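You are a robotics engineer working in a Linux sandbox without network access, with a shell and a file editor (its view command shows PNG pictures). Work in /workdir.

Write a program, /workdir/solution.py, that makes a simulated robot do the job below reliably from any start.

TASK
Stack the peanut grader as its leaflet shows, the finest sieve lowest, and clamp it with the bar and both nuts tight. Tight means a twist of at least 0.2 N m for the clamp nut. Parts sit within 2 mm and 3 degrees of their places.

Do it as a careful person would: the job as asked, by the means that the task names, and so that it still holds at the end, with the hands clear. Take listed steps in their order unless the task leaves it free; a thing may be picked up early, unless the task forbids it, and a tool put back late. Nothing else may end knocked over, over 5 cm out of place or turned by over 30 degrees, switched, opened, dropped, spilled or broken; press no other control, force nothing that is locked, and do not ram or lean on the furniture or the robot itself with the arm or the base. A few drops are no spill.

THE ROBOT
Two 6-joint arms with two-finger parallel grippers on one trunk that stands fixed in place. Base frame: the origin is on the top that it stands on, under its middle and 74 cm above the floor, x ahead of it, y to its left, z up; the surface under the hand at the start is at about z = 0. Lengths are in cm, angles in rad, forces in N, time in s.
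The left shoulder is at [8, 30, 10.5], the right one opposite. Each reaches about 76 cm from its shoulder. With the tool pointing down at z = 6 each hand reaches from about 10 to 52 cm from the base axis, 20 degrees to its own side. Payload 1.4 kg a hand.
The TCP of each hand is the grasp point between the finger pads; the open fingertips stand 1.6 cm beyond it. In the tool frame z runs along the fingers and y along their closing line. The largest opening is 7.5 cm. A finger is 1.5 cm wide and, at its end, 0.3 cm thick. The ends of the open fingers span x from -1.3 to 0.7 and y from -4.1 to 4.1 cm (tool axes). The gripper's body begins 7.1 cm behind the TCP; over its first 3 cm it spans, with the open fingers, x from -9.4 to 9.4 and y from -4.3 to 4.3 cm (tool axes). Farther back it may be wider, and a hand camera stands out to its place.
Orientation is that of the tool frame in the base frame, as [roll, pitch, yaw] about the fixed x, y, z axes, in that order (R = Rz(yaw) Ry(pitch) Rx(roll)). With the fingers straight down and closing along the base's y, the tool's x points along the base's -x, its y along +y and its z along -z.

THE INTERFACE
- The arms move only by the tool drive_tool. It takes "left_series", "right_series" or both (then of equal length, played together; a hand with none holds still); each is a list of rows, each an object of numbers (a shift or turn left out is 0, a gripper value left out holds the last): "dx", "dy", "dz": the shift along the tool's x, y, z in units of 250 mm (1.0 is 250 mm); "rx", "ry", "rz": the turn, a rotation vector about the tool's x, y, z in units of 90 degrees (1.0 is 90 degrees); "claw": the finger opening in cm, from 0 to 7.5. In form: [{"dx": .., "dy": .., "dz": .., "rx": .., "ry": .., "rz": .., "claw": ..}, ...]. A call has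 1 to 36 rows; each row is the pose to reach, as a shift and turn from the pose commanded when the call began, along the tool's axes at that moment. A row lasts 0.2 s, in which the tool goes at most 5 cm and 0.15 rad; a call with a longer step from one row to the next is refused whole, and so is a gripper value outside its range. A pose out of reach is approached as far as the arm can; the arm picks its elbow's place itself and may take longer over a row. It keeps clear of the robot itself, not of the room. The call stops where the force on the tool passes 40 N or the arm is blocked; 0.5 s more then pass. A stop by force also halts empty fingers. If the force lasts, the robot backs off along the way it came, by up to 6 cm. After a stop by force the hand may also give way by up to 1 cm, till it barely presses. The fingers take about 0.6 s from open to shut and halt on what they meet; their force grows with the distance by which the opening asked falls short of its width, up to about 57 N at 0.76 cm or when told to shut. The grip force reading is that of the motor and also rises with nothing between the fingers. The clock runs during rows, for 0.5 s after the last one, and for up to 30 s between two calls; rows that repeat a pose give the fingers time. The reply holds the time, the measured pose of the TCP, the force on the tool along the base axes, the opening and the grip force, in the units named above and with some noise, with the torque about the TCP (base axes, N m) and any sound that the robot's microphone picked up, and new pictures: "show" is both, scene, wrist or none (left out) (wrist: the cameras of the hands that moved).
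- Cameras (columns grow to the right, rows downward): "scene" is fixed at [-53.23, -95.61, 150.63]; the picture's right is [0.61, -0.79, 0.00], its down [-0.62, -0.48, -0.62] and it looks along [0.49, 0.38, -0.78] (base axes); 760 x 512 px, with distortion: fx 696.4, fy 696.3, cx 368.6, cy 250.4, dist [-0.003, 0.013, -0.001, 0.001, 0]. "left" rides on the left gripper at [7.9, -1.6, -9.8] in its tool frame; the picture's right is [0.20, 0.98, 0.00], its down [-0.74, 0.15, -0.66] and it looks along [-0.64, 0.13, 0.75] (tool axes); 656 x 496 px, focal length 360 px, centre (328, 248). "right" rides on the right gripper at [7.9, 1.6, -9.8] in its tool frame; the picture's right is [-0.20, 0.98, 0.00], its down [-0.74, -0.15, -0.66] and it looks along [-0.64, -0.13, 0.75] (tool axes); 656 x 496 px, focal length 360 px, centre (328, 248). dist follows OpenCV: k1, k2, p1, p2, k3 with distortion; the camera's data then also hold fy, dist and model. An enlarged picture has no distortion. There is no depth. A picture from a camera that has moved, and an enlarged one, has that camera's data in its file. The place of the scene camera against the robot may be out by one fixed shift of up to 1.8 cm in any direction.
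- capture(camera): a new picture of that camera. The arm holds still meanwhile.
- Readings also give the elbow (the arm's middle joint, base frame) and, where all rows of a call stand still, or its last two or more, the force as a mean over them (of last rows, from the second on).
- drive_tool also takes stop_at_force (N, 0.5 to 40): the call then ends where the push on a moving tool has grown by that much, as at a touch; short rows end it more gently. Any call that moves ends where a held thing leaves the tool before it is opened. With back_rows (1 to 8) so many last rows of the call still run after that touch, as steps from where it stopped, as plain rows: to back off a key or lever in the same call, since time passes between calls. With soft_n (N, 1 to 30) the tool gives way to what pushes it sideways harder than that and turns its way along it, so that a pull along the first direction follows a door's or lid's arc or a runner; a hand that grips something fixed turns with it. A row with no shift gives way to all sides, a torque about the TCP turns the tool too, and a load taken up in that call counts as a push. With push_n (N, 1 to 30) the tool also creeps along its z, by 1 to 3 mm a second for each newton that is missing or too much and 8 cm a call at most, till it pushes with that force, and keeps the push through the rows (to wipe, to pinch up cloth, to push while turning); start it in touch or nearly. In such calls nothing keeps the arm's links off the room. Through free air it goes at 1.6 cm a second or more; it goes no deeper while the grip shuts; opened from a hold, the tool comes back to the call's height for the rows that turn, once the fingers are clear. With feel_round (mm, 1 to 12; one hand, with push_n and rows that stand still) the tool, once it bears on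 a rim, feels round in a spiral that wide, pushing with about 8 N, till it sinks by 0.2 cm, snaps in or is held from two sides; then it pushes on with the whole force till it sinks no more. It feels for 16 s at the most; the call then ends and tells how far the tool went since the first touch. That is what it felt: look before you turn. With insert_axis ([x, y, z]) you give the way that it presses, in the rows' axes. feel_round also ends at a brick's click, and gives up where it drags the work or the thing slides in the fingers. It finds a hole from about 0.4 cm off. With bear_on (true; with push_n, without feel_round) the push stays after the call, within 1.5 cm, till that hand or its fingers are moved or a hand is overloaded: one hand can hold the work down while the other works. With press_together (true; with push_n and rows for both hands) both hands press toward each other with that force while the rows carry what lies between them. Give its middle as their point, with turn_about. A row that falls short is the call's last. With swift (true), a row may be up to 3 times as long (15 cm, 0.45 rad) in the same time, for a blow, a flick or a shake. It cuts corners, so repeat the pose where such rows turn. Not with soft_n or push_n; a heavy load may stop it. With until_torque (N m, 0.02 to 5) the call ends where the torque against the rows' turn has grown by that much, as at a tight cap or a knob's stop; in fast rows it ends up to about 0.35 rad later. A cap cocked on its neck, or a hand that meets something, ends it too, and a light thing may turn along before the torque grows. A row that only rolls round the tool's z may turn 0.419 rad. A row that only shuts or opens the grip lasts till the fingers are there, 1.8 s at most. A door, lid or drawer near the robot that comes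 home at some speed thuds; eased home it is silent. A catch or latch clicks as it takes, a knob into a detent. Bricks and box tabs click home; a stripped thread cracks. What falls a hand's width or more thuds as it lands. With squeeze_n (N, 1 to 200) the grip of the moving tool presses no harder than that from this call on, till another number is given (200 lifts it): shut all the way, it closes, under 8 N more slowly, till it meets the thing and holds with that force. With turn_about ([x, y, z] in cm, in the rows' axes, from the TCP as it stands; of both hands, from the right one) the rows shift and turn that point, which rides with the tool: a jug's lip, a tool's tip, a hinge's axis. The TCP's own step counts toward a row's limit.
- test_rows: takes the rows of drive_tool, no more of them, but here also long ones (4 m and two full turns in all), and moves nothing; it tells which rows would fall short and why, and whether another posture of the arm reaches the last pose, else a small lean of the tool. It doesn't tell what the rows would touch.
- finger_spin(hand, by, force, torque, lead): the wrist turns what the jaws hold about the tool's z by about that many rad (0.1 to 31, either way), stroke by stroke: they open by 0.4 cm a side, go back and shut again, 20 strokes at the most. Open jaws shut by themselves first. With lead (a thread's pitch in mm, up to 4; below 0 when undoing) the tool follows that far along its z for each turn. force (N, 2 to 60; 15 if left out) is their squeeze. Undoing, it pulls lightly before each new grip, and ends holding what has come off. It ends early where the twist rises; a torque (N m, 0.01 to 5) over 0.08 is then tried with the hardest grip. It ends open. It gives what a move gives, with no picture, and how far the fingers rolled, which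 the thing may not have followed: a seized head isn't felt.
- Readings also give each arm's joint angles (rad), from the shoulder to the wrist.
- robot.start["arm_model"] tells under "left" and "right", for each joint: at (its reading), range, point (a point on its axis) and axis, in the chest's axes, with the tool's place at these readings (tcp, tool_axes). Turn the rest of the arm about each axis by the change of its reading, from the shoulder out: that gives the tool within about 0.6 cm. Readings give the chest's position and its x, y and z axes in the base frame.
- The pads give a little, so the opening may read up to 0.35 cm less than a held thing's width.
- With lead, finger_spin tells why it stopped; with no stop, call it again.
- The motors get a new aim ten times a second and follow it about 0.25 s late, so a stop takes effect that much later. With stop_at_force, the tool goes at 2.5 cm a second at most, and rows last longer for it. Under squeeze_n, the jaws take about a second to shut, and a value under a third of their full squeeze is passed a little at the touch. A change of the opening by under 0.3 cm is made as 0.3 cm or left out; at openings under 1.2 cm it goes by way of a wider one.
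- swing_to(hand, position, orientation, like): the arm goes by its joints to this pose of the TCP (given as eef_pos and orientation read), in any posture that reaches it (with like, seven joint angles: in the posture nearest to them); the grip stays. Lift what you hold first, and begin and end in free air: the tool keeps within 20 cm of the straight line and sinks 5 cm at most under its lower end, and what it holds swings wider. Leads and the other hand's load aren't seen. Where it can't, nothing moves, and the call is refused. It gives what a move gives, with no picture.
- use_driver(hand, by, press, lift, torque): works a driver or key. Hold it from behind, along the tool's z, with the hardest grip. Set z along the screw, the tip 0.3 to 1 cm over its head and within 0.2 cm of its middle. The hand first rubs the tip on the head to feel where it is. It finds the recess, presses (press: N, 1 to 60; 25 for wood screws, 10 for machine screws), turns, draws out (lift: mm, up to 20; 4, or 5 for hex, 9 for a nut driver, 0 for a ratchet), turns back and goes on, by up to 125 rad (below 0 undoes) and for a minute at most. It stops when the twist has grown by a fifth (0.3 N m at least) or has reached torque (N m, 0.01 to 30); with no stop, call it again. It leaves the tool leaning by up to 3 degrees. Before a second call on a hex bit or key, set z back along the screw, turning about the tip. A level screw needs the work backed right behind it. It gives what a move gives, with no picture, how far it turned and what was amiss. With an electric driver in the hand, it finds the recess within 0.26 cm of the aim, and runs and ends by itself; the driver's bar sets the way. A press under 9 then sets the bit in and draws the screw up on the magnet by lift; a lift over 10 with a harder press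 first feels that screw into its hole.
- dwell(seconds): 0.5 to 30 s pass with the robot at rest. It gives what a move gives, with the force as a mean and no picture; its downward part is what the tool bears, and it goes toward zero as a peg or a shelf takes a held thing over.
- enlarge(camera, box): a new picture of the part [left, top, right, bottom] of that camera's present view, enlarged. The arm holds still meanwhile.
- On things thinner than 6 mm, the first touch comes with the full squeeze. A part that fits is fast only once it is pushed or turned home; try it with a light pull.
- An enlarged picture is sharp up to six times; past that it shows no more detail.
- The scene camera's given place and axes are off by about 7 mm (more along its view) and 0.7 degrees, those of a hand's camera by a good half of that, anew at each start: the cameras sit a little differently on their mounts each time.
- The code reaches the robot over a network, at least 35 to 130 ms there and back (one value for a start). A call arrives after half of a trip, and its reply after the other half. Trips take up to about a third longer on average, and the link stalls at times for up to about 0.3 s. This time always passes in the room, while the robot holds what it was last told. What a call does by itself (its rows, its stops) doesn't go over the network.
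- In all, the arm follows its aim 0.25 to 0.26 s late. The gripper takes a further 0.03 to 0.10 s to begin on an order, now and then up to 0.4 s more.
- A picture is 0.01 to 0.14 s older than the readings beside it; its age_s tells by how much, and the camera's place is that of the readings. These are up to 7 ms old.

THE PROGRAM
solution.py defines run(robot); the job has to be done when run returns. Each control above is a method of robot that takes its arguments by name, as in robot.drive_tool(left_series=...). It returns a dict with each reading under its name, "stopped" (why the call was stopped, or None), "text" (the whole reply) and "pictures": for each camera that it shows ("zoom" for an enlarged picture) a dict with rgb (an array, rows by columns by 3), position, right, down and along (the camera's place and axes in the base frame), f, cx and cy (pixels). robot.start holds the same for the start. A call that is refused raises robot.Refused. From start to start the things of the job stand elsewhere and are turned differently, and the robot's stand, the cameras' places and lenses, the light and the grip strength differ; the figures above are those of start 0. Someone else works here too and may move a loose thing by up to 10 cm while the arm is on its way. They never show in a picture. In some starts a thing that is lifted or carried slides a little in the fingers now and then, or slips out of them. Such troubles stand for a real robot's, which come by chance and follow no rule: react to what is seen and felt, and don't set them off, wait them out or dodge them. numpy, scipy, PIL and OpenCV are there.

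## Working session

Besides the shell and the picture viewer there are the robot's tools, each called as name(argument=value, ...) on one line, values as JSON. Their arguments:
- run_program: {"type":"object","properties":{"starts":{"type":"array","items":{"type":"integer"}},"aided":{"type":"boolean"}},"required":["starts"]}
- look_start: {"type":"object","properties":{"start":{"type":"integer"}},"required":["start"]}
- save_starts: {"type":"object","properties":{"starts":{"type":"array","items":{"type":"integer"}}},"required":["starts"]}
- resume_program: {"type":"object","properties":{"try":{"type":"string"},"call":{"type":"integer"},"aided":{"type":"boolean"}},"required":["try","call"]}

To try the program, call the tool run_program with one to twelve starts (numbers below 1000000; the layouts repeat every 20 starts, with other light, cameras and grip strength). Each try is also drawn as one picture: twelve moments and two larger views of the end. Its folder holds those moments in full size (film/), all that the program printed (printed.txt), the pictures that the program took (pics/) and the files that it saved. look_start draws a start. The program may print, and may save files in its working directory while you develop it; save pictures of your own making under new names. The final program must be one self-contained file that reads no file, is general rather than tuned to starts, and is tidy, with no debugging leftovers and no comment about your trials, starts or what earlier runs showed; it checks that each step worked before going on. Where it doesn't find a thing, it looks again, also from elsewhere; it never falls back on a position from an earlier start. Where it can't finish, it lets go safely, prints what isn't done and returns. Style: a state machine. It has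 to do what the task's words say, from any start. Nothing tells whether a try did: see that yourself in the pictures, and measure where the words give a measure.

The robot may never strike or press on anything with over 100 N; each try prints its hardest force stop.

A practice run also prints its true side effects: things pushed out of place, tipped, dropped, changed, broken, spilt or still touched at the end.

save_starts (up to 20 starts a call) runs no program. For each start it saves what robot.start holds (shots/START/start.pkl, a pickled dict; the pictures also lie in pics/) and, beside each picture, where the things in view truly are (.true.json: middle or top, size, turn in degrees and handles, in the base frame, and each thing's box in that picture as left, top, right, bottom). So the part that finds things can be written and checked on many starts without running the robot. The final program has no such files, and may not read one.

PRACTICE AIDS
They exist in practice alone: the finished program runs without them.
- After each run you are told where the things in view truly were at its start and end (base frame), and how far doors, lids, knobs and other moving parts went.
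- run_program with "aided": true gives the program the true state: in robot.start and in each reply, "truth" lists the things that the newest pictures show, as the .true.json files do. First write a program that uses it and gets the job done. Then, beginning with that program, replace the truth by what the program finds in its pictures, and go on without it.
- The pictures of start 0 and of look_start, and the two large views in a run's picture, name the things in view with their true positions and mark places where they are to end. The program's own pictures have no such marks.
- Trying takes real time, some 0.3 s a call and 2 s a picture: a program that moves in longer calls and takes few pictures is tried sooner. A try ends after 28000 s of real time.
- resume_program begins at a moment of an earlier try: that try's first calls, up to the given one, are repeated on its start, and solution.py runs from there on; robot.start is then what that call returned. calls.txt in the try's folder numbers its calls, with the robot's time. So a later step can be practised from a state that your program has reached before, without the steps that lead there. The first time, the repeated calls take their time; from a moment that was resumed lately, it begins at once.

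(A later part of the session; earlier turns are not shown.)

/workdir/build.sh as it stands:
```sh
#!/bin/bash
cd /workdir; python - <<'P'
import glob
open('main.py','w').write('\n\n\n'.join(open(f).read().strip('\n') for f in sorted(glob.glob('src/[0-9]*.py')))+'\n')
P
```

```bash
cd /workdir; cat src/50_vision.py; cat lib/dev.py
```

```text
# ---------------------------------------------------------------------------------------------------
# Vision: shapes are laid over pictures, scored by their edges and colours, and fitted

DIRECTIONS = 8
GRADIENT_STEP = np.float32(1e-4)
COLOURS = ("red", "yellow", "green", "blue", "slate", "steel", "black", "wood")


def ramp(value, zero, one):
    return np.clip((value - zero) / (one - zero), 0, 1)


def white_balance(rgb):
    """Gains that make the pale parts of a picture grey."""
    pixels = rgb.reshape(-1, 3).astype(np.float32) + 1
    pale = pixels[(pixels.min(1) > 0.76 * pixels.max(1)) & (pixels.max(1) > 90) & (pixels.max(1) < 250)]
    if len(pale) < 2000:
        return np.ones(3, np.float32)
    return np.median(pale.mean(1, keepdims=True) / pale, axis=0)


def colour_maps(rgb):
    """How well each pixel matches each of COLOURS, from 0 to 1."""
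    hue, saturation, value = cv2.split(cv2.cvtColor(cv2.GaussianBlur(rgb.astype(np.float32) / 255, (0, 0), 1.0),
                                                    cv2.COLOR_RGB2HSV))

    def near(middle, width):
        return ramp(np.abs(wrap(hue - middle, 360)), width + 8, width)

    lit = ramp(value, 0.06, 0.12)
    yellow = near(50, 11) * ramp(saturation + 0.02 * (hue - 42), 0.72, 0.86) * lit
    surround = cv2.resize(cv2.blur(cv2.dilate(value[::4, ::4], np.ones((15, 15))), (9, 9)), value.shape[::-1])
    dark = ramp(value / np.maximum(surround, 0.35), 0.42, 0.28)
    return [near(0, 11) * ramp(saturation, 0.45, 0.6) * lit, yellow,
            near(112, 32) * ramp(saturation, 0.33, 0.47) * lit, near(222, 18) * ramp(saturation, 0.25, 0.55) * lit,
            near(205, 40) * ramp(saturation, 0.03, 0.12) * ramp(saturation, 0.62, 0.5) * ramp(value, 0.8, 0.65) * lit,
            ramp(saturation, 0.36, 0.22) * (1 - dark), dark * ramp(saturation * value, 0.14, 0.07),
            near(35, 12) * ramp(saturation, 0.22, 0.34) * (1 - yellow) * lit]


def camera_pose(picture):
    left, _, right = np.linalg.svd(np.column_stack([picture["right"], picture["down"], picture["along"]]))
    return pose(left @ right, picture["position"])


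class Shot:
    """A picture with its camera's pose; parts that the robot covers can be blanked."""

    def __init__(self, picture, camera, gains):
        self.rgb, self.focal, self.camera, self.gains = picture["rgb"], picture["f"], camera, gains
        self.centre = np.array([picture["cx"], picture["cy"]]) - 0.5
        smooth = cv2.GaussianBlur(np.log(self.rgb.astype(np.float32) + 20), (0, 0), 0.9)
        self.gradient = [(cv2.Scharr(smooth, -1, dx, 1 - dx) / 32 / GRADIENT_STEP).astype(np.int16) for dx in (1, 0)]
        self.free = np.pad(np.ones(np.subtract(self.rgb.shape[:2], 6), np.uint8), 3)
        self.pyramid = []
        self.arm = self.joints = None

    def pixels(self, points):
        local = apply(inverse(self.camera), points)
        return self.centre + self.focal * local[..., :2] / np.maximum(local[..., 2:], 0.5)

    def depth(self, points):
        return (points - self.camera[:3, 3]) @ self.camera[:3, 2]

    def shows(self, points):
        column, row = np.clip(np.round(self.pixels(points)), 0, np.subtract(self.free.shape[::-1], 1)).astype(int).T
        return (self.free[row, column] > 0) & (self.depth(points) > 2)

    def blank_hull(self, points, border):
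        hull = cv2.convexHull(self.pixels(points).astype(np.int32))
        cv2.fillConvexPoly(self.free, hull, 0)
        cv2.polylines(self.free, [hull], True, 0, 2 * border)

    def blank_balls(self, balls):
        for ball, pixel, depth in zip(balls, self.pixels(balls[:, :3]), self.depth(balls[:, :3])):
            if depth > 2 * ball[3]:
                cv2.circle(self.free, pixel.astype(int).tolist(), int(self.focal * ball[3] / depth), 0, -1)

    def maps(self, level):
        """Evidence for each edge direction and colour, at the picture's size halved level times."""
        if not self.pyramid:
            gradient = [part * GRADIENT_STEP for part in self.gradient]
            edges = [edge_strength(*gradient, np.cos(angle), np.sin(angle))[0]
                     for angle in np.linspace(0, np.pi, DIRECTIONS, endpoint=False, dtype=np.float32)]
            edges = [(edge / (edge + 0.04) * self.free).astype(np.float32) for edge in edges]
            colours, free = colour_maps(self.rgb * self.gains), self.free.astype(np.float32)
            for _ in range(6):
                edges = [cv2.dilate(edge, np.ones((3, 3))) for edge in edges]
                soft = np.array([cv2.GaussianBlur(edge, (0, 0), 1.0) for edge in edges])
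                layers = np.concatenate([soft - 0.5 * soft.mean(0) - 0.15, np.array(colours) - 0.5]) * free
                self.pyramid.append(np.pad((100 * layers).astype(np.int8), ((0, 0), (1, 1), (1, 1))))
                edges = [edge[::2, ::2] for edge in edges]
                colours, free = [cv2.pyrDown(colour.astype(np.float32)) for colour in colours], cv2.pyrDown(free)
        return self.pyramid[min(level, 5)], 2 ** min(level, 5)

    def nearest_edges(self, pixels, normals, reach):
        """For each pixel, how far along its normal an edge lies, and how clear that edge is."""
        shifts = np.arange(-reach - 1, reach + 1.01, 0.5)
        where = (pixels[:, None] + normals[:, None] * shifts[:, None]).astype(np.float32)
        gradient = [cv2.remap(part, where, None, cv2.INTER_LINEAR) * GRADIENT_STEP for part in self.gradient]
        strength, across = edge_strength(*gradient, normals[:, None, :1], normals[:, None, 1:])
        peaks = np.zeros_like(strength)
        peaks[:, 2:-2] = strength[:, 2:-2] * (across[:, 2:-2] >= across[:, 3:-1]) * (across[:, 2:-2] > across[:, 1:-3])
        clear = peaks / (peaks + 0.03) * (peaks > 0.008)
        rows, best = np.arange(len(pixels)), np.maximum((clear * np.exp(-(shifts / reach) ** 2)).argmax(1), 2)
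        before, peak, after = (across[rows, best + step] for step in (-2, 0, 2))
        fine = np.clip(0.5 * (after - before) / np.maximum(2 * peak - before - after, 1e-6), -0.5, 0.5)
        return shifts[best] + fine, clear[rows, best]


def edge_strength(dx, dy, cos, sin):
    across, along = (np.sqrt(np.einsum("...i,...i", part, part)) for part in (dx * cos + dy * sin, dx * sin - dy * cos))
    return np.maximum(across - 1.3 * along, 0), across


class Overlay:
    """What a shot would show of some things in a scene, moved as one about a pivot."""

    def __init__(self, shot, scene, names, pivot, shapes=SHAPES):
        self.shot, self.pivot = shot, pose(np.eye(3), pivot)
        eye = shot.camera[:3, 3]
        rows, layers, weights = [], [], []
        for name in names:
            shape, frame = shapes[name], scene[name]
            lines = shape.edges + [flanks(tube, apply(inverse(frame), eye), count) for tube, count in shape.outlines]
            for label, part in [("edge", np.vstack(lines))] + list(shape.spots.items()):
                rows.append(np.hstack([apply(frame, part[:, :3]), part[:, 3:] @ frame[:3, :3].T]))
                layer = -1 if label.endswith("edge") else DIRECTIONS + COLOURS.index(label.split()[-1])
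                weight = (2.5 if layer < 0 else 1.0) * (-0.5 if label.startswith("not") else 1.0)
                layers.append(np.full(len(part), layer))
                weights.append(np.full(len(part), weight))
        rows, layers, weights = np.vstack(rows), np.concatenate(layers), np.concatenate(weights)
        own = np.ones(len(rows), bool)
        for name in names:
            own &= ~hidden(shapes[name].solids, scene[name], rows[:, :3], eye)
        for layer, weight in set(zip(layers, weights)):
            group = (layers == layer) & (weights == weight)
            weights[group] /= max(1, (group & own).sum())
        self.edge_count = (own & (layers < 0) & (weights > 0)).sum()
        for name in set(scene) - set(names) - {"board"}:
            own &= ~hidden(shapes[name].solids, scene[name], rows[:, :3], eye)
        own &= shot.depth(rows[:, :3]) > 2
        self.points, self.tangents = rows[own, :3] - pivot, rows[own, 3:]
        self.layers, self.weights = layers[own], weights[own]
        self.is_edge = self.layers < 0
        normals = self.project(np.zeros(6))[2]
        self.layers[self.is_edge] = np.round(bearing(normals) * DIRECTIONS / np.pi) % DIRECTIONS
        self.is_edge &= self.weights > 0

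    def project(self, step):
        """The edge points' places, pixels and normals, and how their pixels move along these with the step."""
        frame, shot = nudged(self.pivot, step), self.shot
        points = apply(frame, self.points[self.is_edge])
        pixels = shot.pixels(points)
        normals = (shot.pixels(points + 0.01 * self.tangents[self.is_edge] @ frame[:3, :3].T) - pixels)[:, ::-1] * [1, -1]
        normals /= norm(normals)[:, None] + 1e-12
        rates = np.column_stack([normals * shot.focal, -((pixels - shot.centre) * normals).sum(1)])
        rates = rates @ shot.camera[:3, :3].T / np.maximum(shot.depth(points), 2)[:, None]
        return points, pixels, normals, np.hstack([rates, np.cross(points - frame[:3, 3], rates)])

    def evidence(self, steps, tolerance, colour=1.0):
        """How much the picture's edges, and its colours by that share, speak for each step, allowing for so many pixels."""
        maps, scale = self.shot.maps(int(max(0, round(np.log2(tolerance / 2)))))
        lens = np.column_stack([np.eye(3)[:, :2] * self.shot.focal / scale, [*(self.shot.centre / scale + 1.5), 1]])
        matrices = (lens @ (inverse(self.shot.camera) @ nudged(self.pivot, steps))[:, :3]).astype(np.float32)
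        homogeneous = np.vstack([self.points.T, np.ones(len(self.points))]).astype(np.float32)
        u, v, w = (matrices[:, row] @ homogeneous for row in range(3))
        w = np.maximum(w, 0.5)
        _, height, width = maps.shape
        cells = np.clip(v / w, 0, height - 1).astype(np.int32) * width + np.clip(u / w, 0, width - 1).astype(np.int32)
        weights = np.where(self.layers < DIRECTIONS, 0.01, 0.01 * colour) * self.weights
        return maps.ravel()[cells + (self.layers * height * width).astype(np.int32)] @ weights.astype(np.float32)

    def polish(self, step, prior, reaches=(4, 3, 2, 2)):
        """Fit the edges from a nearby step; prior is the inverse covariance of steps about zero."""
        information, matched = prior, np.zeros(0)
        for reach in reaches:
            points, pixels, normals, rates = self.project(step)
            shown = self.shot.shows(points)
            if shown.sum() < 8:
                return Fit(step, np.linalg.inv(prior))
            noise = np.hypot(0.6, 0.025 * self.shot.focal / self.shot.depth(points[shown]))
            gaps, clear = self.shot.nearest_edges(pixels[shown], normals[shown], max(reach, round(np.median(noise))))
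            rates, change = rates[shown], np.zeros(6)
            for _ in range(3):
                misfit = (gaps - rates @ change) / noise
                weights = clear / noise ** 2 / (1 + (2 * misfit / reach) ** 2) * min(1, 40 / len(gaps))
                information = prior + rates.T @ (rates * weights[:, None])
                change = np.linalg.solve(information, rates.T @ (weights * gaps) - prior @ step)
            step = offset(self.pivot, nudged(nudged(self.pivot, step), change))
            matched = np.minimum(1, 2 * clear) * (np.abs(misfit) < 1.5)
        evidence, sharpness = (self.evidence(step[None], 2 * np.median(noise), colour)[0] for colour in (1.0, 0.25))
        return Fit(step, np.linalg.inv(information), evidence, sharpness, matched.mean(), len(matched) / self.edge_count)

    def swarm(self, covariance, metric, colour):
        """The steps that the picture speaks for most, narrowed down from coarse to fine."""
        prior, tolerance = np.linalg.inv(covariance), 2.0
        while np.linalg.det(np.eye(6) + covariance @ metric / tolerance ** 2) > 60 ** 2:
            tolerance *= 2
        steps = 1.2 * RANDOM.normal(size=(2500, 6)) @ np.linalg.cholesky(covariance).T
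        while tolerance >= 2:
            jitter = np.linalg.cholesky(np.linalg.inv(2 * prior + 2 * metric / tolerance ** 2)).T
            for scale in (1.0, 0.6):
                scores = self.evidence(steps, tolerance, colour) - unlikeliness(steps, prior)
                best = steps[np.argsort(-scores)[:60 if tolerance > 2 else 20]]
                children = best[RANDOM.integers(len(best), size=700)] + scale * RANDOM.normal(size=(700, 6)) @ jitter
                steps = np.vstack([best, children])
            tolerance /= 2
        return list(best[::4])

    def neighbours(self, step, prior, metric):
        """Promising steps a few pixels from this one and from each other; edges that run side by side are easily mixed up."""
        jitter = np.linalg.cholesky(np.linalg.inv(prior / 4 + metric / 6)).T
        steps = step + RANDOM.normal(size=(1500, 6)) @ jitter * RANDOM.uniform(0.3, 1.5, (1500, 1))
        chosen = [step]
        for other in steps[np.argsort(unlikeliness(steps, prior) - self.evidence(steps, 2, 0.0))[:300]]:
            apart = chosen - other
            if len(chosen) <= 8 and ((apart @ metric) * apart).sum(1).min() > 1.5 ** 2:
                chosen.append(other)
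        return chosen[1:]


def unlikeliness(steps, prior):
    return 0.004 * ((steps @ prior) * steps).sum(-1)


@dataclass
class Fit:
    """A step of a shape, its covariance, the evidence for it, and the shares of edges matched and in view.

    Evidence and merit tell what a thing is; sharpness and closeness, which trust colours less, tell just where.
    """
    step: np.ndarray
    covariance: np.ndarray
    evidence: float = -1.0
    sharpness: float = -1.0
    matched: float = 0.0
    seen: float = 0.0
    frame: np.ndarray = None

    @property
    def merit(self):
        return self.evidence + 1.5 * self.matched * self.seen

    @property
    def closeness(self):
        return self.sharpness + 1.5 * self.matched * self.seen


def spread(shift, lift, tilt, yaw):
    return np.diag(np.square([shift, shift, lift, tilt * DEG, tilt * DEG, yaw * DEG]))


def locate(shot, scene, names, covariance, frame=None, shapes=SHAPES, rough=False):
    """Find things near their places in the scene; covariance is that of the frame that they move with."""
    frame = scene[names[0]] if frame is None else frame
    overlay = Overlay(shot, scene, names, frame[:3, 3], shapes)
    prior = np.linalg.inv(covariance)
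    points, _, _, rates = overlay.project(np.zeros(6))
    inside = norm(shot.pixels(points) - shot.centre) < 1.3 * norm(shot.centre)
    if inside.sum() < 8:
        return Fit(np.zeros(6), covariance, frame=frame)
    metric = rates[inside].T @ rates[inside] / inside.sum()

    def worth(fit):
        return (fit.merit if rough else fit.closeness) - unlikeliness(fit.step, prior)

    steps = overlay.swarm(covariance, metric, 1.0) + ([] if rough else overlay.swarm(covariance, metric, 0.0))
    fit = max((overlay.polish(step, prior) for step in steps), key=worth)
    if not rough:
        fit = max([fit] + [overlay.polish(step, prior, (3, 2, 2)) for step in overlay.neighbours(fit.step, prior, metric)], key=worth)
    found = nudged(frame, fit.step)
    moved = scene | {name: found @ inverse(frame) @ scene[name] for name in names}
    last = Overlay(shot, moved, names, found[:3, 3], shapes)
    last.points = apply(pose(frame[:3, :3] @ found[:3, :3].T, np.zeros(3)), last.points)
    last.tangents, last.pivot = last.tangents @ found[:3, :3] @ frame[:3, :3].T, overlay.pivot
    fit = last.polish(fit.step, prior, (3, 2, 2))
    fit.frame = nudged(frame, fit.step)
    return fit


def attitudes(name, tumbled=False):
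    """The orientations in which to look for a thing: upright, or also leaning, on its side and upside down."""
    if name == "board":
        return turn(2, np.arange(80, 101, 2.5) * DEG)
    if not SHAPES[name].round:
        yaws, rolls = grid(np.arange(-90, 90, 7.5) * DEG, [0, np.pi / 2] if tumbled else [0])
        return turn(2, yaws) @ turn(0, rolls)
    rings = ((0, 1), (18, 6), (45, 8), (90, 12), (160, 6), (180, 1)) if tumbled else ((0, 1),)
    return np.concatenate([turn(2, np.arange(count) * 2 * np.pi / count) @ turn(1, tilt * DEG) for tilt, count in rings])


def scan(shots, name, middle, half, z, count=4, tumbled=False, world=None):
    """The likeliest poses of a thing at height z within a rectangle, best first.

    With a world, z counts from the board or the table, and only places that are open to the thing count.
    """
    shape = SHAPES[name]
    pace = min(1.0, 0.3 * shape.radius) * (2 if name == "board" else 1)
    cell = 14.0
    across = np.arange(pace / 2 - cell / 2, cell / 2, pace)
    steps = np.zeros((len(across) ** 2, 6))
    steps[:, :2] = np.column_stack(grid(across, across))
    hits = []
    counts = np.ceil(2 * np.asarray(half) / cell)
    for x, y in zip(*grid(*(centre + cell * (np.arange(n) - (n - 1) / 2) for centre, n in zip(middle, counts)))):
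        place = np.array([x, y, z])
        views = [(shot, 1.0) for shot in shots]
        if world is not None:
            steps[:, 2] = BOARD_TOP * (edge_gap(world.things["board"], place + steps[:, :3]) > -0.4 * shape.radius)
            views = [(shot, clarity(shot, place + steps[:, :3])) for shot in shots]
            views = [(shot, weights) for shot, weights in views if weights.max() > 0.1]
        for rot in attitudes(name, tumbled) if views else ():
            sag = (shape.radius if shape.round else 0) * norm(rot[:2, 2]) + shape.height * max(0, -rot[2, 2])
            frame, scores = pose(rot, place + sag * UP), 0
            for shot, weights in views:
                tolerance = max(2.0, 0.8 * pace * shot.focal / max(norm(place - shot.camera[:3, 3]), 12))
                scores += weights * Overlay(shot, {name: frame}, [name], place).evidence(steps, tolerance)
            frames = shifted(frame, steps[:, :3])
            scores *= (world is None or world.is_open(name, frames)) / (0.5 + sum(weights for _, weights in views))
            hits += [(scores[index], frames[index]) for index in np.argsort(-scores)[:3] if scores[index] > 0]
    poses = []
    for _, frame in sorted(hits, key=lambda hit: -hit[0])[:300]:
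        if len(poses) < count and all(norm(offset(frame, kept) * [1, 1, 0, 7, 7, 7]) > 2.5 for kept in poses):
            poses.append(frame)
    return poses


def finger_shape(opening):
    """The outline of the two fingers, in the tool's frame."""
    corners = np.array([[0.68, -0.04, 1.31], [-0.58, -0.03, 1.22], [-4.66, 0.2, -3.31], [0.71, 0.26, 1.5],
                        [0.73, 0.76, -1.3], [0.69, 2.39, -5.11], [0.73, 0.34, -5.51]]) + [0, opening / 2, 0]
    lines = ((0, 1, 5), (1, 2, 20), (3, 4, 16), (4, 5, 20), (0, 6, 10))
    return Shape([], [segment(corners[a] * [1, side, 1], corners[b] * [1, side, 1], count)
                      for side in (1, -1) for a, b, count in lines], [], {})


def gripper_hulls(opening):
    """Convex pieces that cover the gripper as its own camera sees it, in the tool's frame."""
    levels = ((1.6, -0.6, 0.3), (-1.3, -2.9, 0.78), (-5.4, -6.5, 2.65), (-6.5, -7.5, 2.75))
    hulls = [[(x, side * (opening / 2 + y), z) for z, far, thick in pair for x in (0.73, far) for y in (0, thick)]
             for side in (1, -1) for pair in zip(levels, levels[1:])]
    half = max(4.3, opening / 2 + 2.7)
    return [np.array(hull) for hull in hulls + [list(zip(*grid([0.75, -9.4], [-half, half], [-5.6, -7.5])))]]
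import sys,time,pickle,copy,traceback; sys.path.insert(0,'/workdir'); sys.path.insert(0,'/workdir/lib')
import main as m; from main import *
from feas import from_truth
np.set_printoptions(precision=2,suppress=True,linewidth=200)
STD=('t:','stops so far','left_','right_','chest','head pan','right joints allow','left joints allow')
LOG=None
def log(*a):
    global LOG
    if LOG is None: LOG=open('log.txt','w')
    print(*a,file=LOG,flush=True)
class Tap:
    def __init__(s,robot): s.r=robot; s.n=0; s.start=robot.start; s.Refused=robot.Refused; s.truth=robot.start.get('truth'); s.t=0
    def __getattr__(s,k):
        f=getattr(s.r,k)
        def g(**a):
            r=f(**a); s.n+=1; x=[l for l in r['text'].split('\n') if not l.startswith(STD) and l.strip() and 'picture' not in l]; s.truth=r.pop('truth',None) or s.truth; s.t=r.get('t',s.t)
            if k not in('capture','enlarge') and (x or r['stopped']): log(f'      [{s.n} {k}]',r['stopped'],' | '.join(x)[:300])
            return r
        return g
SHOTS=[]
def extra(shot):
    a=getattr(shot,'arm',None)
    return a and dict(command=None if a.command is None else joints_for(a.hand,a.command),reply={k:v for k,v in a.reply.items() if k.startswith(a.hand)},mount=a.mount,given=a.given_mount,offsets=a.offsets,load=a.load and (a.load.name,a.load.frame))
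def install(tap):
    init=Shot.__init__
    def shot_init(s,p,c,g):
        init(s,p,c,g); s.id=len(SHOTS); s.call=tap.n; s.truth=tap.truth; SHOTS.append(None)
    Shot.__init__=shot_init
    loc=m.locate
    def locate_(shot,scene,names,cov,frame=None,shapes=SHAPES,rough=False):
        f=loc(shot,scene,names,cov,frame,shapes,rough); f.shot=shot.id
        if SHOTS[shot.id] is None:
            SHOTS[shot.id]=1; pickle.dump(dict(jpg=cv2.imencode('.png',shot.rgb)[1],f=shot.focal,c=shot.centre+.5,gains=shot.gains,free=np.packbits(shot.free),hand=getattr(getattr(shot,'arm',None),'hand','scene'),truth=shot.truth,call=shot.call,joints=getattr(shot,'joints',None),extra=extra(shot)),open(f's{shot.id}.pkl','wb'))
        pickle.dump((shot.id,shot.camera,dict(scene),list(names),cov,frame,None if shapes is SHAPES else shapes,copy.copy(f)),open('fits.pkl','ab')); locate_.n+=1
        log(f'        fit {locate_.n-1} s{shot.id} {names[0]}{"+" if len(names)>1 else ""} ev {f.evidence:.2f} cl {f.closeness:.2f} m {f.matched:.2f} seen {f.seen:.2f} step {f.step[:3]} {f.step[3:]/DEG}')
        return f
    locate_.n=0; m.locate=locate_
def errors(job,tap,names=None):
    if not tap.truth: return ''
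    L=from_truth(tap.start['truth'])|from_truth(tap.truth) if not job.world.built else from_truth(tap.truth); out=[]
    L|={k:v for k,v in from_truth(tap.start['truth']).items() if k in NUTS and not job.world.built}
    for n,T in job.world.things.items():
        if names and n not in names: continue
        c=[L[k] for k in (NUTS if n in NUTS else [n]) if k in L]
        if c:
            e=min((T[:3,3]-x[:3,3] for x in c),key=norm); out.append(f'{n} {e}')
    return ' '.join(out)
def true_rel(tap,name):
    """true pose of a part in the true stand's axes"""
    if not tap.truth: return ''
    L=from_truth(tap.truth)
    c=[k for k in (NUTS if name in NUTS else [name]) if k in L]
    if 'stand' in L: tap.stand=L['stand']
    if not c or not hasattr(tap,'stand'): return ''
    k=max(c,key=lambda k:L[k][2,3]); return f'TRUE {apply(inverse(tap.stand),L[k][:3,3])} tilt {slant(L[k])/DEG:.0f}'
def snapshot(job):
    w=job.world
    return dict(things=dict(w.things),built=list(w.built),state=job.eyes.calibration.state.copy(),cov=job.eyes.calibration.covariance.copy(),scene=job.eyes.scene_camera,sg=job.eyes.scene_gains,
      arms={h:dict(lag=a.lag.copy(),command=a.command,load=a.load,gains=a.gains,given_mount=a.given_mount) for h,a in w.arms.items()},tight=list(job.tight),name=job.name,pictures=job.robot.start['pictures'])
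MOVES=[]; T0=time.time()
def instrument(tap,stop=None):
    def wrapm(cls,n,post):
        f=getattr(cls,n)
        def g(s,*a,**k):
            r=f(s,*a,**k); post(s,r,*a); return r
        g.__name__=n; setattr(cls,n,g)
    wrapm(Job,'sight',lambda s,r:log(f'    sight [{tap.n}] {r[:3]} {r[3:]/DEG} load {s.plan.arm.load.frame[:3,3]} F {s.plan.arm.reply[s.plan.arm.hand+"_wrist_force"]} {true_rel(tap,s.name)}'))
    wrapm(Eyes,'placed',lambda s,r,n,*a:log(f'    placed [{tap.n}] {n}',None if r is None else f'{r[:3,3]} tilt {slant(r)/DEG:.1f}',true_rel(tap,n)))
    wrapm(Arm,'shut',lambda s,r,*a:log(f'    shut [{tap.n}] {s.opening}'))
    pt=m.plan_transfer
    def pt_(*a,f=pt):
        p=f(*a); log(f'    plan {p.name} {p.arm.hand} lean {p.lean/DEG:.0f} side {p.side} pick {p.heading/DEG:.0f} place {to_params(p.goal@p.hold)[3:5]/DEG} final {p.final} goal {p.goal[:3,3]} slant {slant(p.goal)/DEG:.0f}'); return p
    m.plan_transfer=pt_; pr=m.plan_righting; m.plan_righting=lambda *a:pt_(*a,f=pr)
    bs=m.best_stroke
    def bs_(*a):
        r=bs(*a); log(f'    stroke {r.arm.hand} lean {r.lean/DEG:.0f} {r.first/DEG:.0f}..{r.last/DEG:.0f} merit {r.merit:.1f}'); return r
    m.best_stroke=bs_
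    ro=World.route
    def ro_(s,arm,goal,want):
        try: return ro(s,arm,goal,want)
        except Trouble:
            pickle.dump((s.things,s.built,{h:(a.tool,a.offsets,a.mount,a.opening,a.load) for h,a in s.arms.items()},arm.hand,goal,want),open(f'route{tap.n}.pkl','wb')); raise
    World.route=ro_
    fo=Arm.follow
    def fo_(s,t,free=True):
        fo(s,t,free)
        if not free and len(t)<=3 and s.opening<2.9 and s.load is None: log(f'    piece [{tap.n}] twist {s.twist} F {s.reply[s.hand+"_wrist_force"]} grip {s.reply[s.hand+"_grasp_force"]} lag {offset(s.tool,t[-1])[:3]} {offset(s.tool,t[-1])[5]/DEG:.1f}')
    Arm.follow=fo_
    rl=Arm.relax
    def rl_(s):
        log(f'    relax [{tap.n}] twist {s.twist} F {s.reply[s.hand+"_wrist_force"]} grip {s.reply[s.hand+"_grasp_force"]}'); rl(s)
    Arm.relax=rl_
    wrapm(Job,'take_nut',lambda s,r:log(f'    idle {s.spin.idles} drift {s.spin.drift}'))
    sd=Arm.send; se=Arm.settle
    def sd_(s,c,*a,**k):
        q0=s.joints; sd(s,c,*a,**k); MOVES.append((tap.n,s.hand,q0,joints_for(s.hand,np.asarray(c)),s.joints,getattr(s,'aim',None)))
    def se_(s,goal,*a):
        s.aim=joints_for(s.hand,goal)-s.offsets; n=tap.n; e0=offset(s.tool,goal); se(s,goal,*a); s.aim=None; e=offset(s.tool,goal)
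        log(f'        settle {tap.n-n} calls {e0[:3]} -> {e[:3]} {e[3:]/DEG}')
    Arm.send=sd_; Arm.settle=se_
def drive(robot,stop=lambda job,name:False,resume=None):
    tap=Tap(robot)
    if resume: tap.start=dict(robot.start,pictures=pickle.load(open(resume,'rb')).get('pictures') or pickle.load(open('/workdir/shots/19/start.pkl','rb'))['pictures'])
    install(tap); instrument(tap); job=Job(tap); st=job.lift_hands; seq=[]
    if resume:
        S=pickle.load(open(resume,'rb')); w=job.world; w.things=S['things']; w.built=S['built']; job.tight=S['tight']; c=job.eyes.calibration; c.state=S['state']; c.covariance=S['cov']
        job.eyes.scene_camera=S['scene']; job.calibrated=True; job.eyes.scene_gains=S['sg']
        for h,a in w.arms.items(): a.__dict__.update(S['arms'][h])
        for n in ['stand']+w.built:
            T=w.things[n]; w.things[n]=flat(*T[:2,3],BOARD_TOP+PLATE_TOP+NESTING*STACK.index(n) if n in STACK else T[2,3],bearing(T[:3,0]))
        c.publish(); st=job.choose
    try:
      while st is not None:
        nm=st.__name__
        if nm=='choose': pickle.dump(snapshot(job),open(f'snap{tap.n}.pkl','wb'))
        if stop(job,nm): break
        log(f'{nm} {job.name} [{tap.n}] t={tap.t:.0f} cpu={time.process_time():.0f} real={time.time()-T0:.0f}'); seq.append((nm,job.name))
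        try: st=st()
        except (Trouble,tap.Refused) as e:
            log('  TROUBLE',e); print(f'[{tap.n}] {nm}: {e}'); job.trouble,st=e,job.recover
        if nm in('take_stock','survey'): log('  ',errors(job,tap,None if nm=='take_stock' else ['stand','board']),'MISSING',[n for n in PARTS if n not in job.world.things])
    except Exception: traceback.print_exc(file=sys.stdout); log(traceback.format_exc())
    pickle.dump(MOVES,open('moves.pkl','wb'))
    if tap.truth:
        tap.capture(camera='scene'); L=from_truth(tap.truth)
        if 'stand' in L: print('END',' '.join(f"{n[:3]} {apply(inverse(L['stand']),L[n][:3,3])+[0,0,.05]}" for n in PARTS if n in L))
    print('built',len(job.world.built),'tight',len(job.tight),'setbacks',job.setbacks,'calls',tap.n,'t',tap.t,f'cpu {time.process_time():.0f}')
    return job
def quick_nuts():
    tn=Job.turn_nut
    def turn_nut(s):
        if s.spin.count<2: return tn(s)
        arm=s.spin.stroke.arm; s.see_nut(arm); s.tight.append(s.name); arm.line(shifted(arm.tool,2.5*UP)); return s.choose
    Job.turn_nut=turn_nut
def pack(sh): return dict(png=cv2.imencode('.png',sh.rgb)[1],f=sh.focal,c=sh.centre+.5,gains=sh.gains,free=np.packbits(sh.free),camera=sh.camera,hand=getattr(sh.arm,'hand','scene'))
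def stock_dump():
    """stop after take_stock and save all that it works on"""
    sp=Eyes.spot; keep={}
    def spot(s,name,shots,*a):
        if not keep:
            s.robot.capture(camera='scene'); keep['x']=1
            pickle.dump(dict(shots=[pack(x) for x in shots],small=pack(s.overview(1)),things=dict(s.world.things),truth=s.robot.truth,arms={h:(a.tool,a.offsets,a.mount) for h,a in s.world.arms.items()}),open('stock.pkl','wb'))
        return sp(s,name,shots,*a)
    Eyes.spot=spot
```

```bash
cd /workdir; sed -n 95,215p src/10_geometry.py; cat lib/feas3.py; cat lib/lg.sh; ls runs | tail -20
```

```text
    return Rotation.from_rotvec(about * (angle / norm(about))[..., None]).as_matrix()


def leaning(heading, lean, roll=0.0):
    """The tool's orientation with the fingers leaning from straight down toward a heading."""
    return turn(2, heading) @ turn(0, roll) @ turn(1, -np.asarray(lean)) @ DOWN


def from_params(params):
    """The tool pose for x, y, z, heading, lean and roll."""
    return pose(leaning(params[..., 3], params[..., 4], params[..., 5]), params[..., :3])


def to_params(tool):
    heading, roll, pitch = Rotation.from_matrix(tool[:3, :3] @ DOWN).as_euler("ZXY")
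    return np.r_[tool[:3, 3], heading, -pitch, roll]


def grid(*axes):
    """Every combination of the axes' values, as one flat array for each axis."""
    return [values.ravel() for values in np.meshgrid(*axes, indexing="ij")]


# ---------------------------------------------------------------------------------------------------
# The arm and its gripper

SIDE = {"left": 1.0, "right": -1.0}
UPPER_ARM, FOREARM, FOREARM_BEND, WRIST, HAND, HAND_OFFSET = 26.4, 25.224, 0.2402, 7.4, 16.62, 4.41
JOINT_LOW = np.array([-2.583, -1.536, 0.45, -1.536, 0.035, -2.059])
JOINT_HIGH = np.array([3.019, 2.059, 3.054, 1.536, 3.107, 2.059])
FULL_OPENING = 7.5


def arm_base(hand):
    return np.array([6.0, 30 * SIDE[hand], 10.5])


def skeleton(hand, joints):
    """The tool's pose, and the places of shoulder, elbow, the two wrist joints and the motor that juts out beside them."""
    q1, q2, q3, q4, q5, q6 = np.moveaxis(joints, -1, 0)
    side = SIDE[hand]
    swing = turn(2, -side * q1)
    shoulder = arm_base(hand) + 2 * swing[..., 0]
    elbow = shoulder + UPPER_ARM * (swing @ turn(1, q2))[..., 2]
    pitch = elbow + FOREARM * (swing @ turn(1, q2 + q3 - FOREARM_BEND))[..., 2]
    rot = swing @ turn(1, q2 + q3 + q4 - np.pi)
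    wrist = pitch - WRIST * rot[..., 2]
    motor = wrist + 7.0 * rot[..., 0]
    rot = rot @ turn(0, side * (q5 - np.pi / 2)) @ turn(2, side * q6) @ DOWN
    tool = pose(rot, wrist + HAND * rot[..., 2] + HAND_OFFSET * rot[..., 0])
    return tool, np.stack([shoulder, elbow, pitch, wrist, motor], -2)


def forward(hand, joints):
    return skeleton(hand, joints)[0]


def joints_for(hand, tool):
    """The joint angles for a tool pose; beyond reach, the elbow's angle lies outside its range."""
    rot, side = tool[..., :3, :3], SIDE[hand]
    wrist = tool[..., :3, 3] - HAND * rot[..., 2] - HAND_OFFSET * rot[..., 0] - arm_base(hand)
    swing = bearing(wrist)
    rest = turn(2, -swing) @ rot @ DOWN
    yaw = np.arcsin(np.clip(-rest[..., 1, 2], -1, 1))
    pitch = np.arctan2(rest[..., 0, 2], rest[..., 2, 2])
    roll = np.arctan2(rest[..., 1, 0], rest[..., 1, 1])
    out, up = norm(wrist[..., :2]) - 2 + WRIST * np.sin(pitch), wrist[..., 2] + WRIST * np.cos(pitch)
    cosine = (out ** 2 + up ** 2 - UPPER_ARM ** 2 - FOREARM ** 2) / (2 * UPPER_ARM * FOREARM)
    bend = np.arccos(np.clip(cosine, -1, 1))
    q2 = np.arctan2(out, up) - np.arctan2(FOREARM * np.sin(bend), UPPER_ARM + FOREARM * np.cos(bend))
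    q3 = bend + FOREARM_BEND - np.maximum(cosine - 1, 0)
    return vector(-side * swing, q2, q3, pitch + np.pi - q2 - q3, np.pi / 2 + side * yaw, side * roll)


def joint_margin(joints):
    return np.minimum(joints - JOINT_LOW, JOINT_HIGH - joints).min(-1)


def joint_room(joints):
    """About how many cm the tool can go before a joint meets its limit or the arm is stretched out."""
    def span(elbow):
        return np.sqrt(UPPER_ARM ** 2 + FOREARM ** 2 + 2 * UPPER_ARM * FOREARM * np.cos(elbow - FOREARM_BEND))

    return np.minimum(40 * (joint_margin(joints) - 0.05), span(JOINT_LOW[2]) - span(joints[..., 2]) - 0.5)


def chain(start, end, count, radius):
    """Balls (x, y, z, radius) along a line."""
    return np.column_stack([np.linspace(start, end, count), np.full(count, radius)])


def finger_balls(opening):
    levels = ((1.45, -0.3, 0.15, 2), (0.75, -1.0, 0.27, 3), (0.0, -1.7, 0.38, 3), (-1.0, -2.6, 0.56, 4),
              (-2.0, -3.5, 0.75, 4), (-3.5, -5.2, 1.3, 4))
    return np.vstack([chain([0.6 - r, side * (opening / 2 + r), z], [far, side * (opening / 2 + r), z], count, r)
                      for side in (1, -1) for z, far, r, count in levels])


def body_balls(hand, opening):
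    half = max(4.3, opening / 2 + 2.7) - 0.7
    balls = [chain([-0.1, y, z], [-8.7, y, z], 7, 0.8) for y in (half, -half) for z in (-5.2, -6.9)]
    balls += [chain([x, -half / 2, -5.5], [x, half / 2, -5.5], 3, 1.1) for x in (-0.4, -3.1, -5.8, -8.4)]
    camera = [9.2, -1.6 * SIDE[hand], -10.8]
    return np.vstack(balls + [chain([-4.4, 0, -9], [-4.4, 0, -15], 4, 3.1), chain([-4.4, 0, -17], [-4.4, 0, -20], 2, 3.8),
                              chain([-1.5, 0, -11.3], camera, 9, 0.9), chain(camera, camera, 1, 1.8)])


def link_balls(places):
    """Balls round the arm's links, for places as skeleton gives them."""
    spans = ((0, 1, (6, 4.5, 4.2, 4.2, 5)), (1, 2, (6, 6.5, 6.5, 6, 5.5)), (2, 3, (5, 4.5)), (4, 2, (3.9, 3.3, 3.5)))
    shares = np.vstack([np.linspace(np.eye(5)[first], np.eye(5)[last], len(sizes), endpoint=False) for first, last, sizes in spans])
    return shares @ places, np.concatenate([sizes for _, _, sizes in spans])


def arm_balls(hand, joints, opening):
    """Balls that cover an arm and balls that cover its gripper, in the base frame."""
    tool, places = skeleton(hand, joints)
    links, sizes = link_balls(places)
    gripper = np.vstack([finger_balls(opening), body_balls(hand, opening)])
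    return (np.vstack([np.column_stack([links, 0.8 * sizes]), chain(arm_base(hand) * [1, 1, 0.3], arm_base(hand), 3, 4.5)]),
            np.column_stack([apply(tool, gripper[:, :3]), gripper[:, 3] + 0.8]))
from feas import *
import main as m, multiprocessing as mp
def one(a):
    k,shift=a
    w=World(); w.things={n:shifted(T,np.array(shift)) for n,T in layout(k).items()}; w.arms={h:A(h) for h in SIDE}; S=w.things['stand']; out=[]; t0=time.time()
    for h,o in w.arms.items(): o.tool=from_params(np.array([22,47*SIDE[h],20,0,.3,0]))
    studs=[7,-7]
    for i,n in enumerate(STACK+('bar',)+NUTS):
        if n not in w.things or slant(w.things[n])>.6: w.things[n]=free_spots(w,n,1)[0]
        z=1.4+2.75*i if n in STACK else 18 if n=='bar' else 19.2
        seats=[S@flat(px,0,z) for px in (studs if n in NUTS else (0,))]; s=n[:1]
        for hop in range(4):
            try: t=plan_transfer(w,n,seats)
            except Trouble as e: s+=' FAIL'; w.things[n]=seats[0]; break
            T=t.goal@t.hold; room=w.clearance(t.arm,shifted(T,np.outer([0,2.5],UP)),release_opening(n),touch=w.bearers(t.goal)|{n}).min()
            s+=f' {t.arm.hand[0]}{t.lean/DEG:.0f}'+({0:'',1:'+',-1:'-'}[int(t.side*SIDE[t.arm.hand])])+f':{room:.1f}'+('' if t.final else '>top' if t.goal[2,3]>5 else '>brd'); w.things[n]=t.goal
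            if t.final:
                w.built.append(n)
                if n in NUTS:
                    studs=[studs[j] for j in range(len(studs)) if seats[j] is not t.goal]
                    try: st=best_stroke(w,w.arms.values(),LEANS[3:],t.goal); s+=f' ({st.arm.hand[0]}{st.lean/DEG:.0f} {(st.first-st.last)/DEG:.0f})'
                    except Trouble: s+=' NOSTROKE'
                break
        out.append(s)
    return f'{k} '+'|'.join(out)
if __name__=='__main__':
    if len(sys.argv)>3: m.LIKE[:2]=eval(sys.argv[3])
    with mp.Pool(2) as p: print('\n'.join(p.map(one,[(k,eval(sys.argv[2]) if len(sys.argv)>2 else (0,0,0)) for k in (eval(sys.argv[1]) if len(sys.argv)>1 else range(20))])))
#!/bin/bash
# lg.sh RUN : the log without fit lines
grep -v "^        fit" /workdir/runs/$1*/log.txt | cut -c1-${W:-165}
031_start44
031_start45
031_start47
031_start48
031_start49
032_start12
032_start13
032_start17
032_start18
032_start4
032_start6
032_start9
033_start0
033_start1
033_start2
033_start3
033_start5
033_start7
034_start5
035_start3
```

```bash
cd /workdir; sed -i 's/motor = wrist + 7.0 \* rot/motor = wrist + 7.3 * rot/; s/(4, 2, (3.9, 3.3, 3.5))/(4, 2, (4.2, 3.4, 3.5))/' src/10_geometry.py; ./build.sh; cd lib; export OMP_NUM_THREADS=1 OPENBLAS_NUM_THREADS=1; time python feas3.py "range(20)" "(0,0,0)"
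```

```text
0 p r15-:1.8|b r20-:1.8|g r35-:2.0|y r35-:2.6|r r25-:2.9|l r25:3.3|b r45:3.0>top l70-:1.2|f r35:4.0 (r35 90)|s r35:4.0 (r35 95)
1 p l40+:2.4|b l40+:2.4|g r40+:2.6|y r40+:3.0|r l30+:3.4|l r20:3.3|b r35:4.0|f r35:4.0 (r35 95)|s r35:3.6>top r55:3.2 (r35 75)
2 p r20-:1.5|b l40-:2.5|g r10-:2.0|y r35-:2.6|r r25-:3.2|l r20:3.2|b l40-:2.4>brd r40:4.0>top l65-:1.5|f l35:2.6>brd r35:4.0 (r35 100)|s r35:4.0 (r35 85)
3 p l40+:1.8|b r45+:2.7|g r40+:2.7|y r40+:3.0|r r25+:3.2|l r20:3.1|b r30-:3.6>top r40:3.3>top l65-:1.5|f r35:3.9 (r35 90)|s r35:4.0 (r35 90)
4 p r40-:2.3|b l40-:2.5|g r40-:2.6|y l20-:2.6|r l25-:3.2|l r30:3.1|b r35:3.7>top r50:2.9|f l35:4.0 (l40 100)|s r35:4.0 (r40 100)
5 p l40-:2.5|b l40-:2.5|g r40-:2.6|y l35-:2.5|r l25-:3.2|l r40:2.8|b l40:3.3>top l50-:2.5|f l45:4.0 (l45 110)|s r40:2.3 (r50 110)
6 p l45-:2.1|b l40-:2.5|g r40-:2.6|y r40-:3.0|r l35-:3.3|l r45:3.3|b l35-:2.6>brd r40+:4.0>top r60+:1.8|f l40:2.3 (l50 110)|s r45:4.0 (r45 105)
7 p l40-:2.4|b l40-:2.5|g r40-:2.6|y r35-:2.6|r l30-:3.3|l r40:2.9|b r45+:4.0>top r60+:1.8|f l40:4.0 (l45 110)|s r40:3.6 (r45 110)
8 p r40-:2.4|b l40-:2.5|g r40-:2.6|y l40-:3.0|r l25-:3.2|l l35:3.3|b l45:4.0>top r65+:1.5|f l40:4.0 (l45 110)|s r45:3.2 (r55 95)
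9 p l40+:2.5|b l40+:2.5|g r40+:2.6|y r40+:2.9|r l35+:3.2|l r35:3.1|b l40:2.4>brd r40+:3.3|f r35:4.0 (r45 110)|s r40:3.0>top l65:1.6 (r50 35)
10 p l40-:2.4|b l40-:2.4|g r40-:2.6|y l35-:2.6|r l30-:3.1|l r40:3.0|b l40-:3.3>top l60-:1.8|f l40:3.6 (l45 110)|s r40:2.5 (r55 105)
11 p l45-:2.7|b l40-:2.4|g r40-:2.7|y l20-:2.4|r l25-:3.2|l r25:2.9|b l45-:2.9|f l35:4.0 (l35 90)|s r40:4.0 (r40 105)
12 p r40+:2.5|b l40+:2.4|g r40+:2.7|y r40+:3.1|r l20+:3.0|l r50:3.2|b l35:2.8|f l35:4.0 (l35 90)|s r35:2.6>brd l40:3.3>top l65:1.6 (l45 35)
13 p r40+:2.5|b l40+:2.5|g r40+:2.6|y l35+:2.6|r l25+:3.2|l r35:3.0|b r10:2.4>brd l40-:3.3|f l35:4.0 (l40 105)|s l40:3.0>top r60:3.8 (r45 50)
14 p l40-:2.5|b l40-:2.5|g r40-:2.7|y r40-:3.0|r l25-:3.2|l r30:3.1|b r35+:4.0>top r50:2.9|f l35:3.4 (l45 105)|s r35:4.0 (r35 90)
15 p l45-:2.4|b l45+:2.2|g r40+:2.6|y r40+:3.0|r r30+:3.3|l r20:2.9|b l40-:2.7>brd l45-:2.9|f l35:2.6>brd r35:3.8 (r35 90)|s r35:4.0 (r35 90)
16 p l40-:2.4|b l40-:2.4|g r40-:2.6|y l20-:2.5|r l25-:3.2|l r25:2.6|b l45-:2.9|f l40:4.0 (l40 100)|s r30:3.9 (r35 90)
17 p r45-:2.4|b l40+:2.5|g r40+:2.6|y r35+:2.6|r l25+:3.2|l r30:3.2|b l40+:2.4>brd r40+:3.3|f l35:3.2 (r40 105)|s r40:3.0>top l50:3.0 (l45 75)
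18 p r20-:1.5|b l40-:2.5|g r10-:2.0|y r35-:2.3|r r25-:3.2|l r20:2.9|b r45-:3.9>top l65-:1.5|f r35:4.0 (r35 90)|s r40:4.0 (r35 95)
19 p r40-:2.5|b l40-:2.5|g r40-:2.6|y l20-:2.6|r l25-:3.2|l r30:3.3|b l45-:2.9|f l35:4.0 (l40 105)|s r35:4.0 (r35 90)
real	0m39.111s
user	1m3.720s
sys	0m5.570s
```

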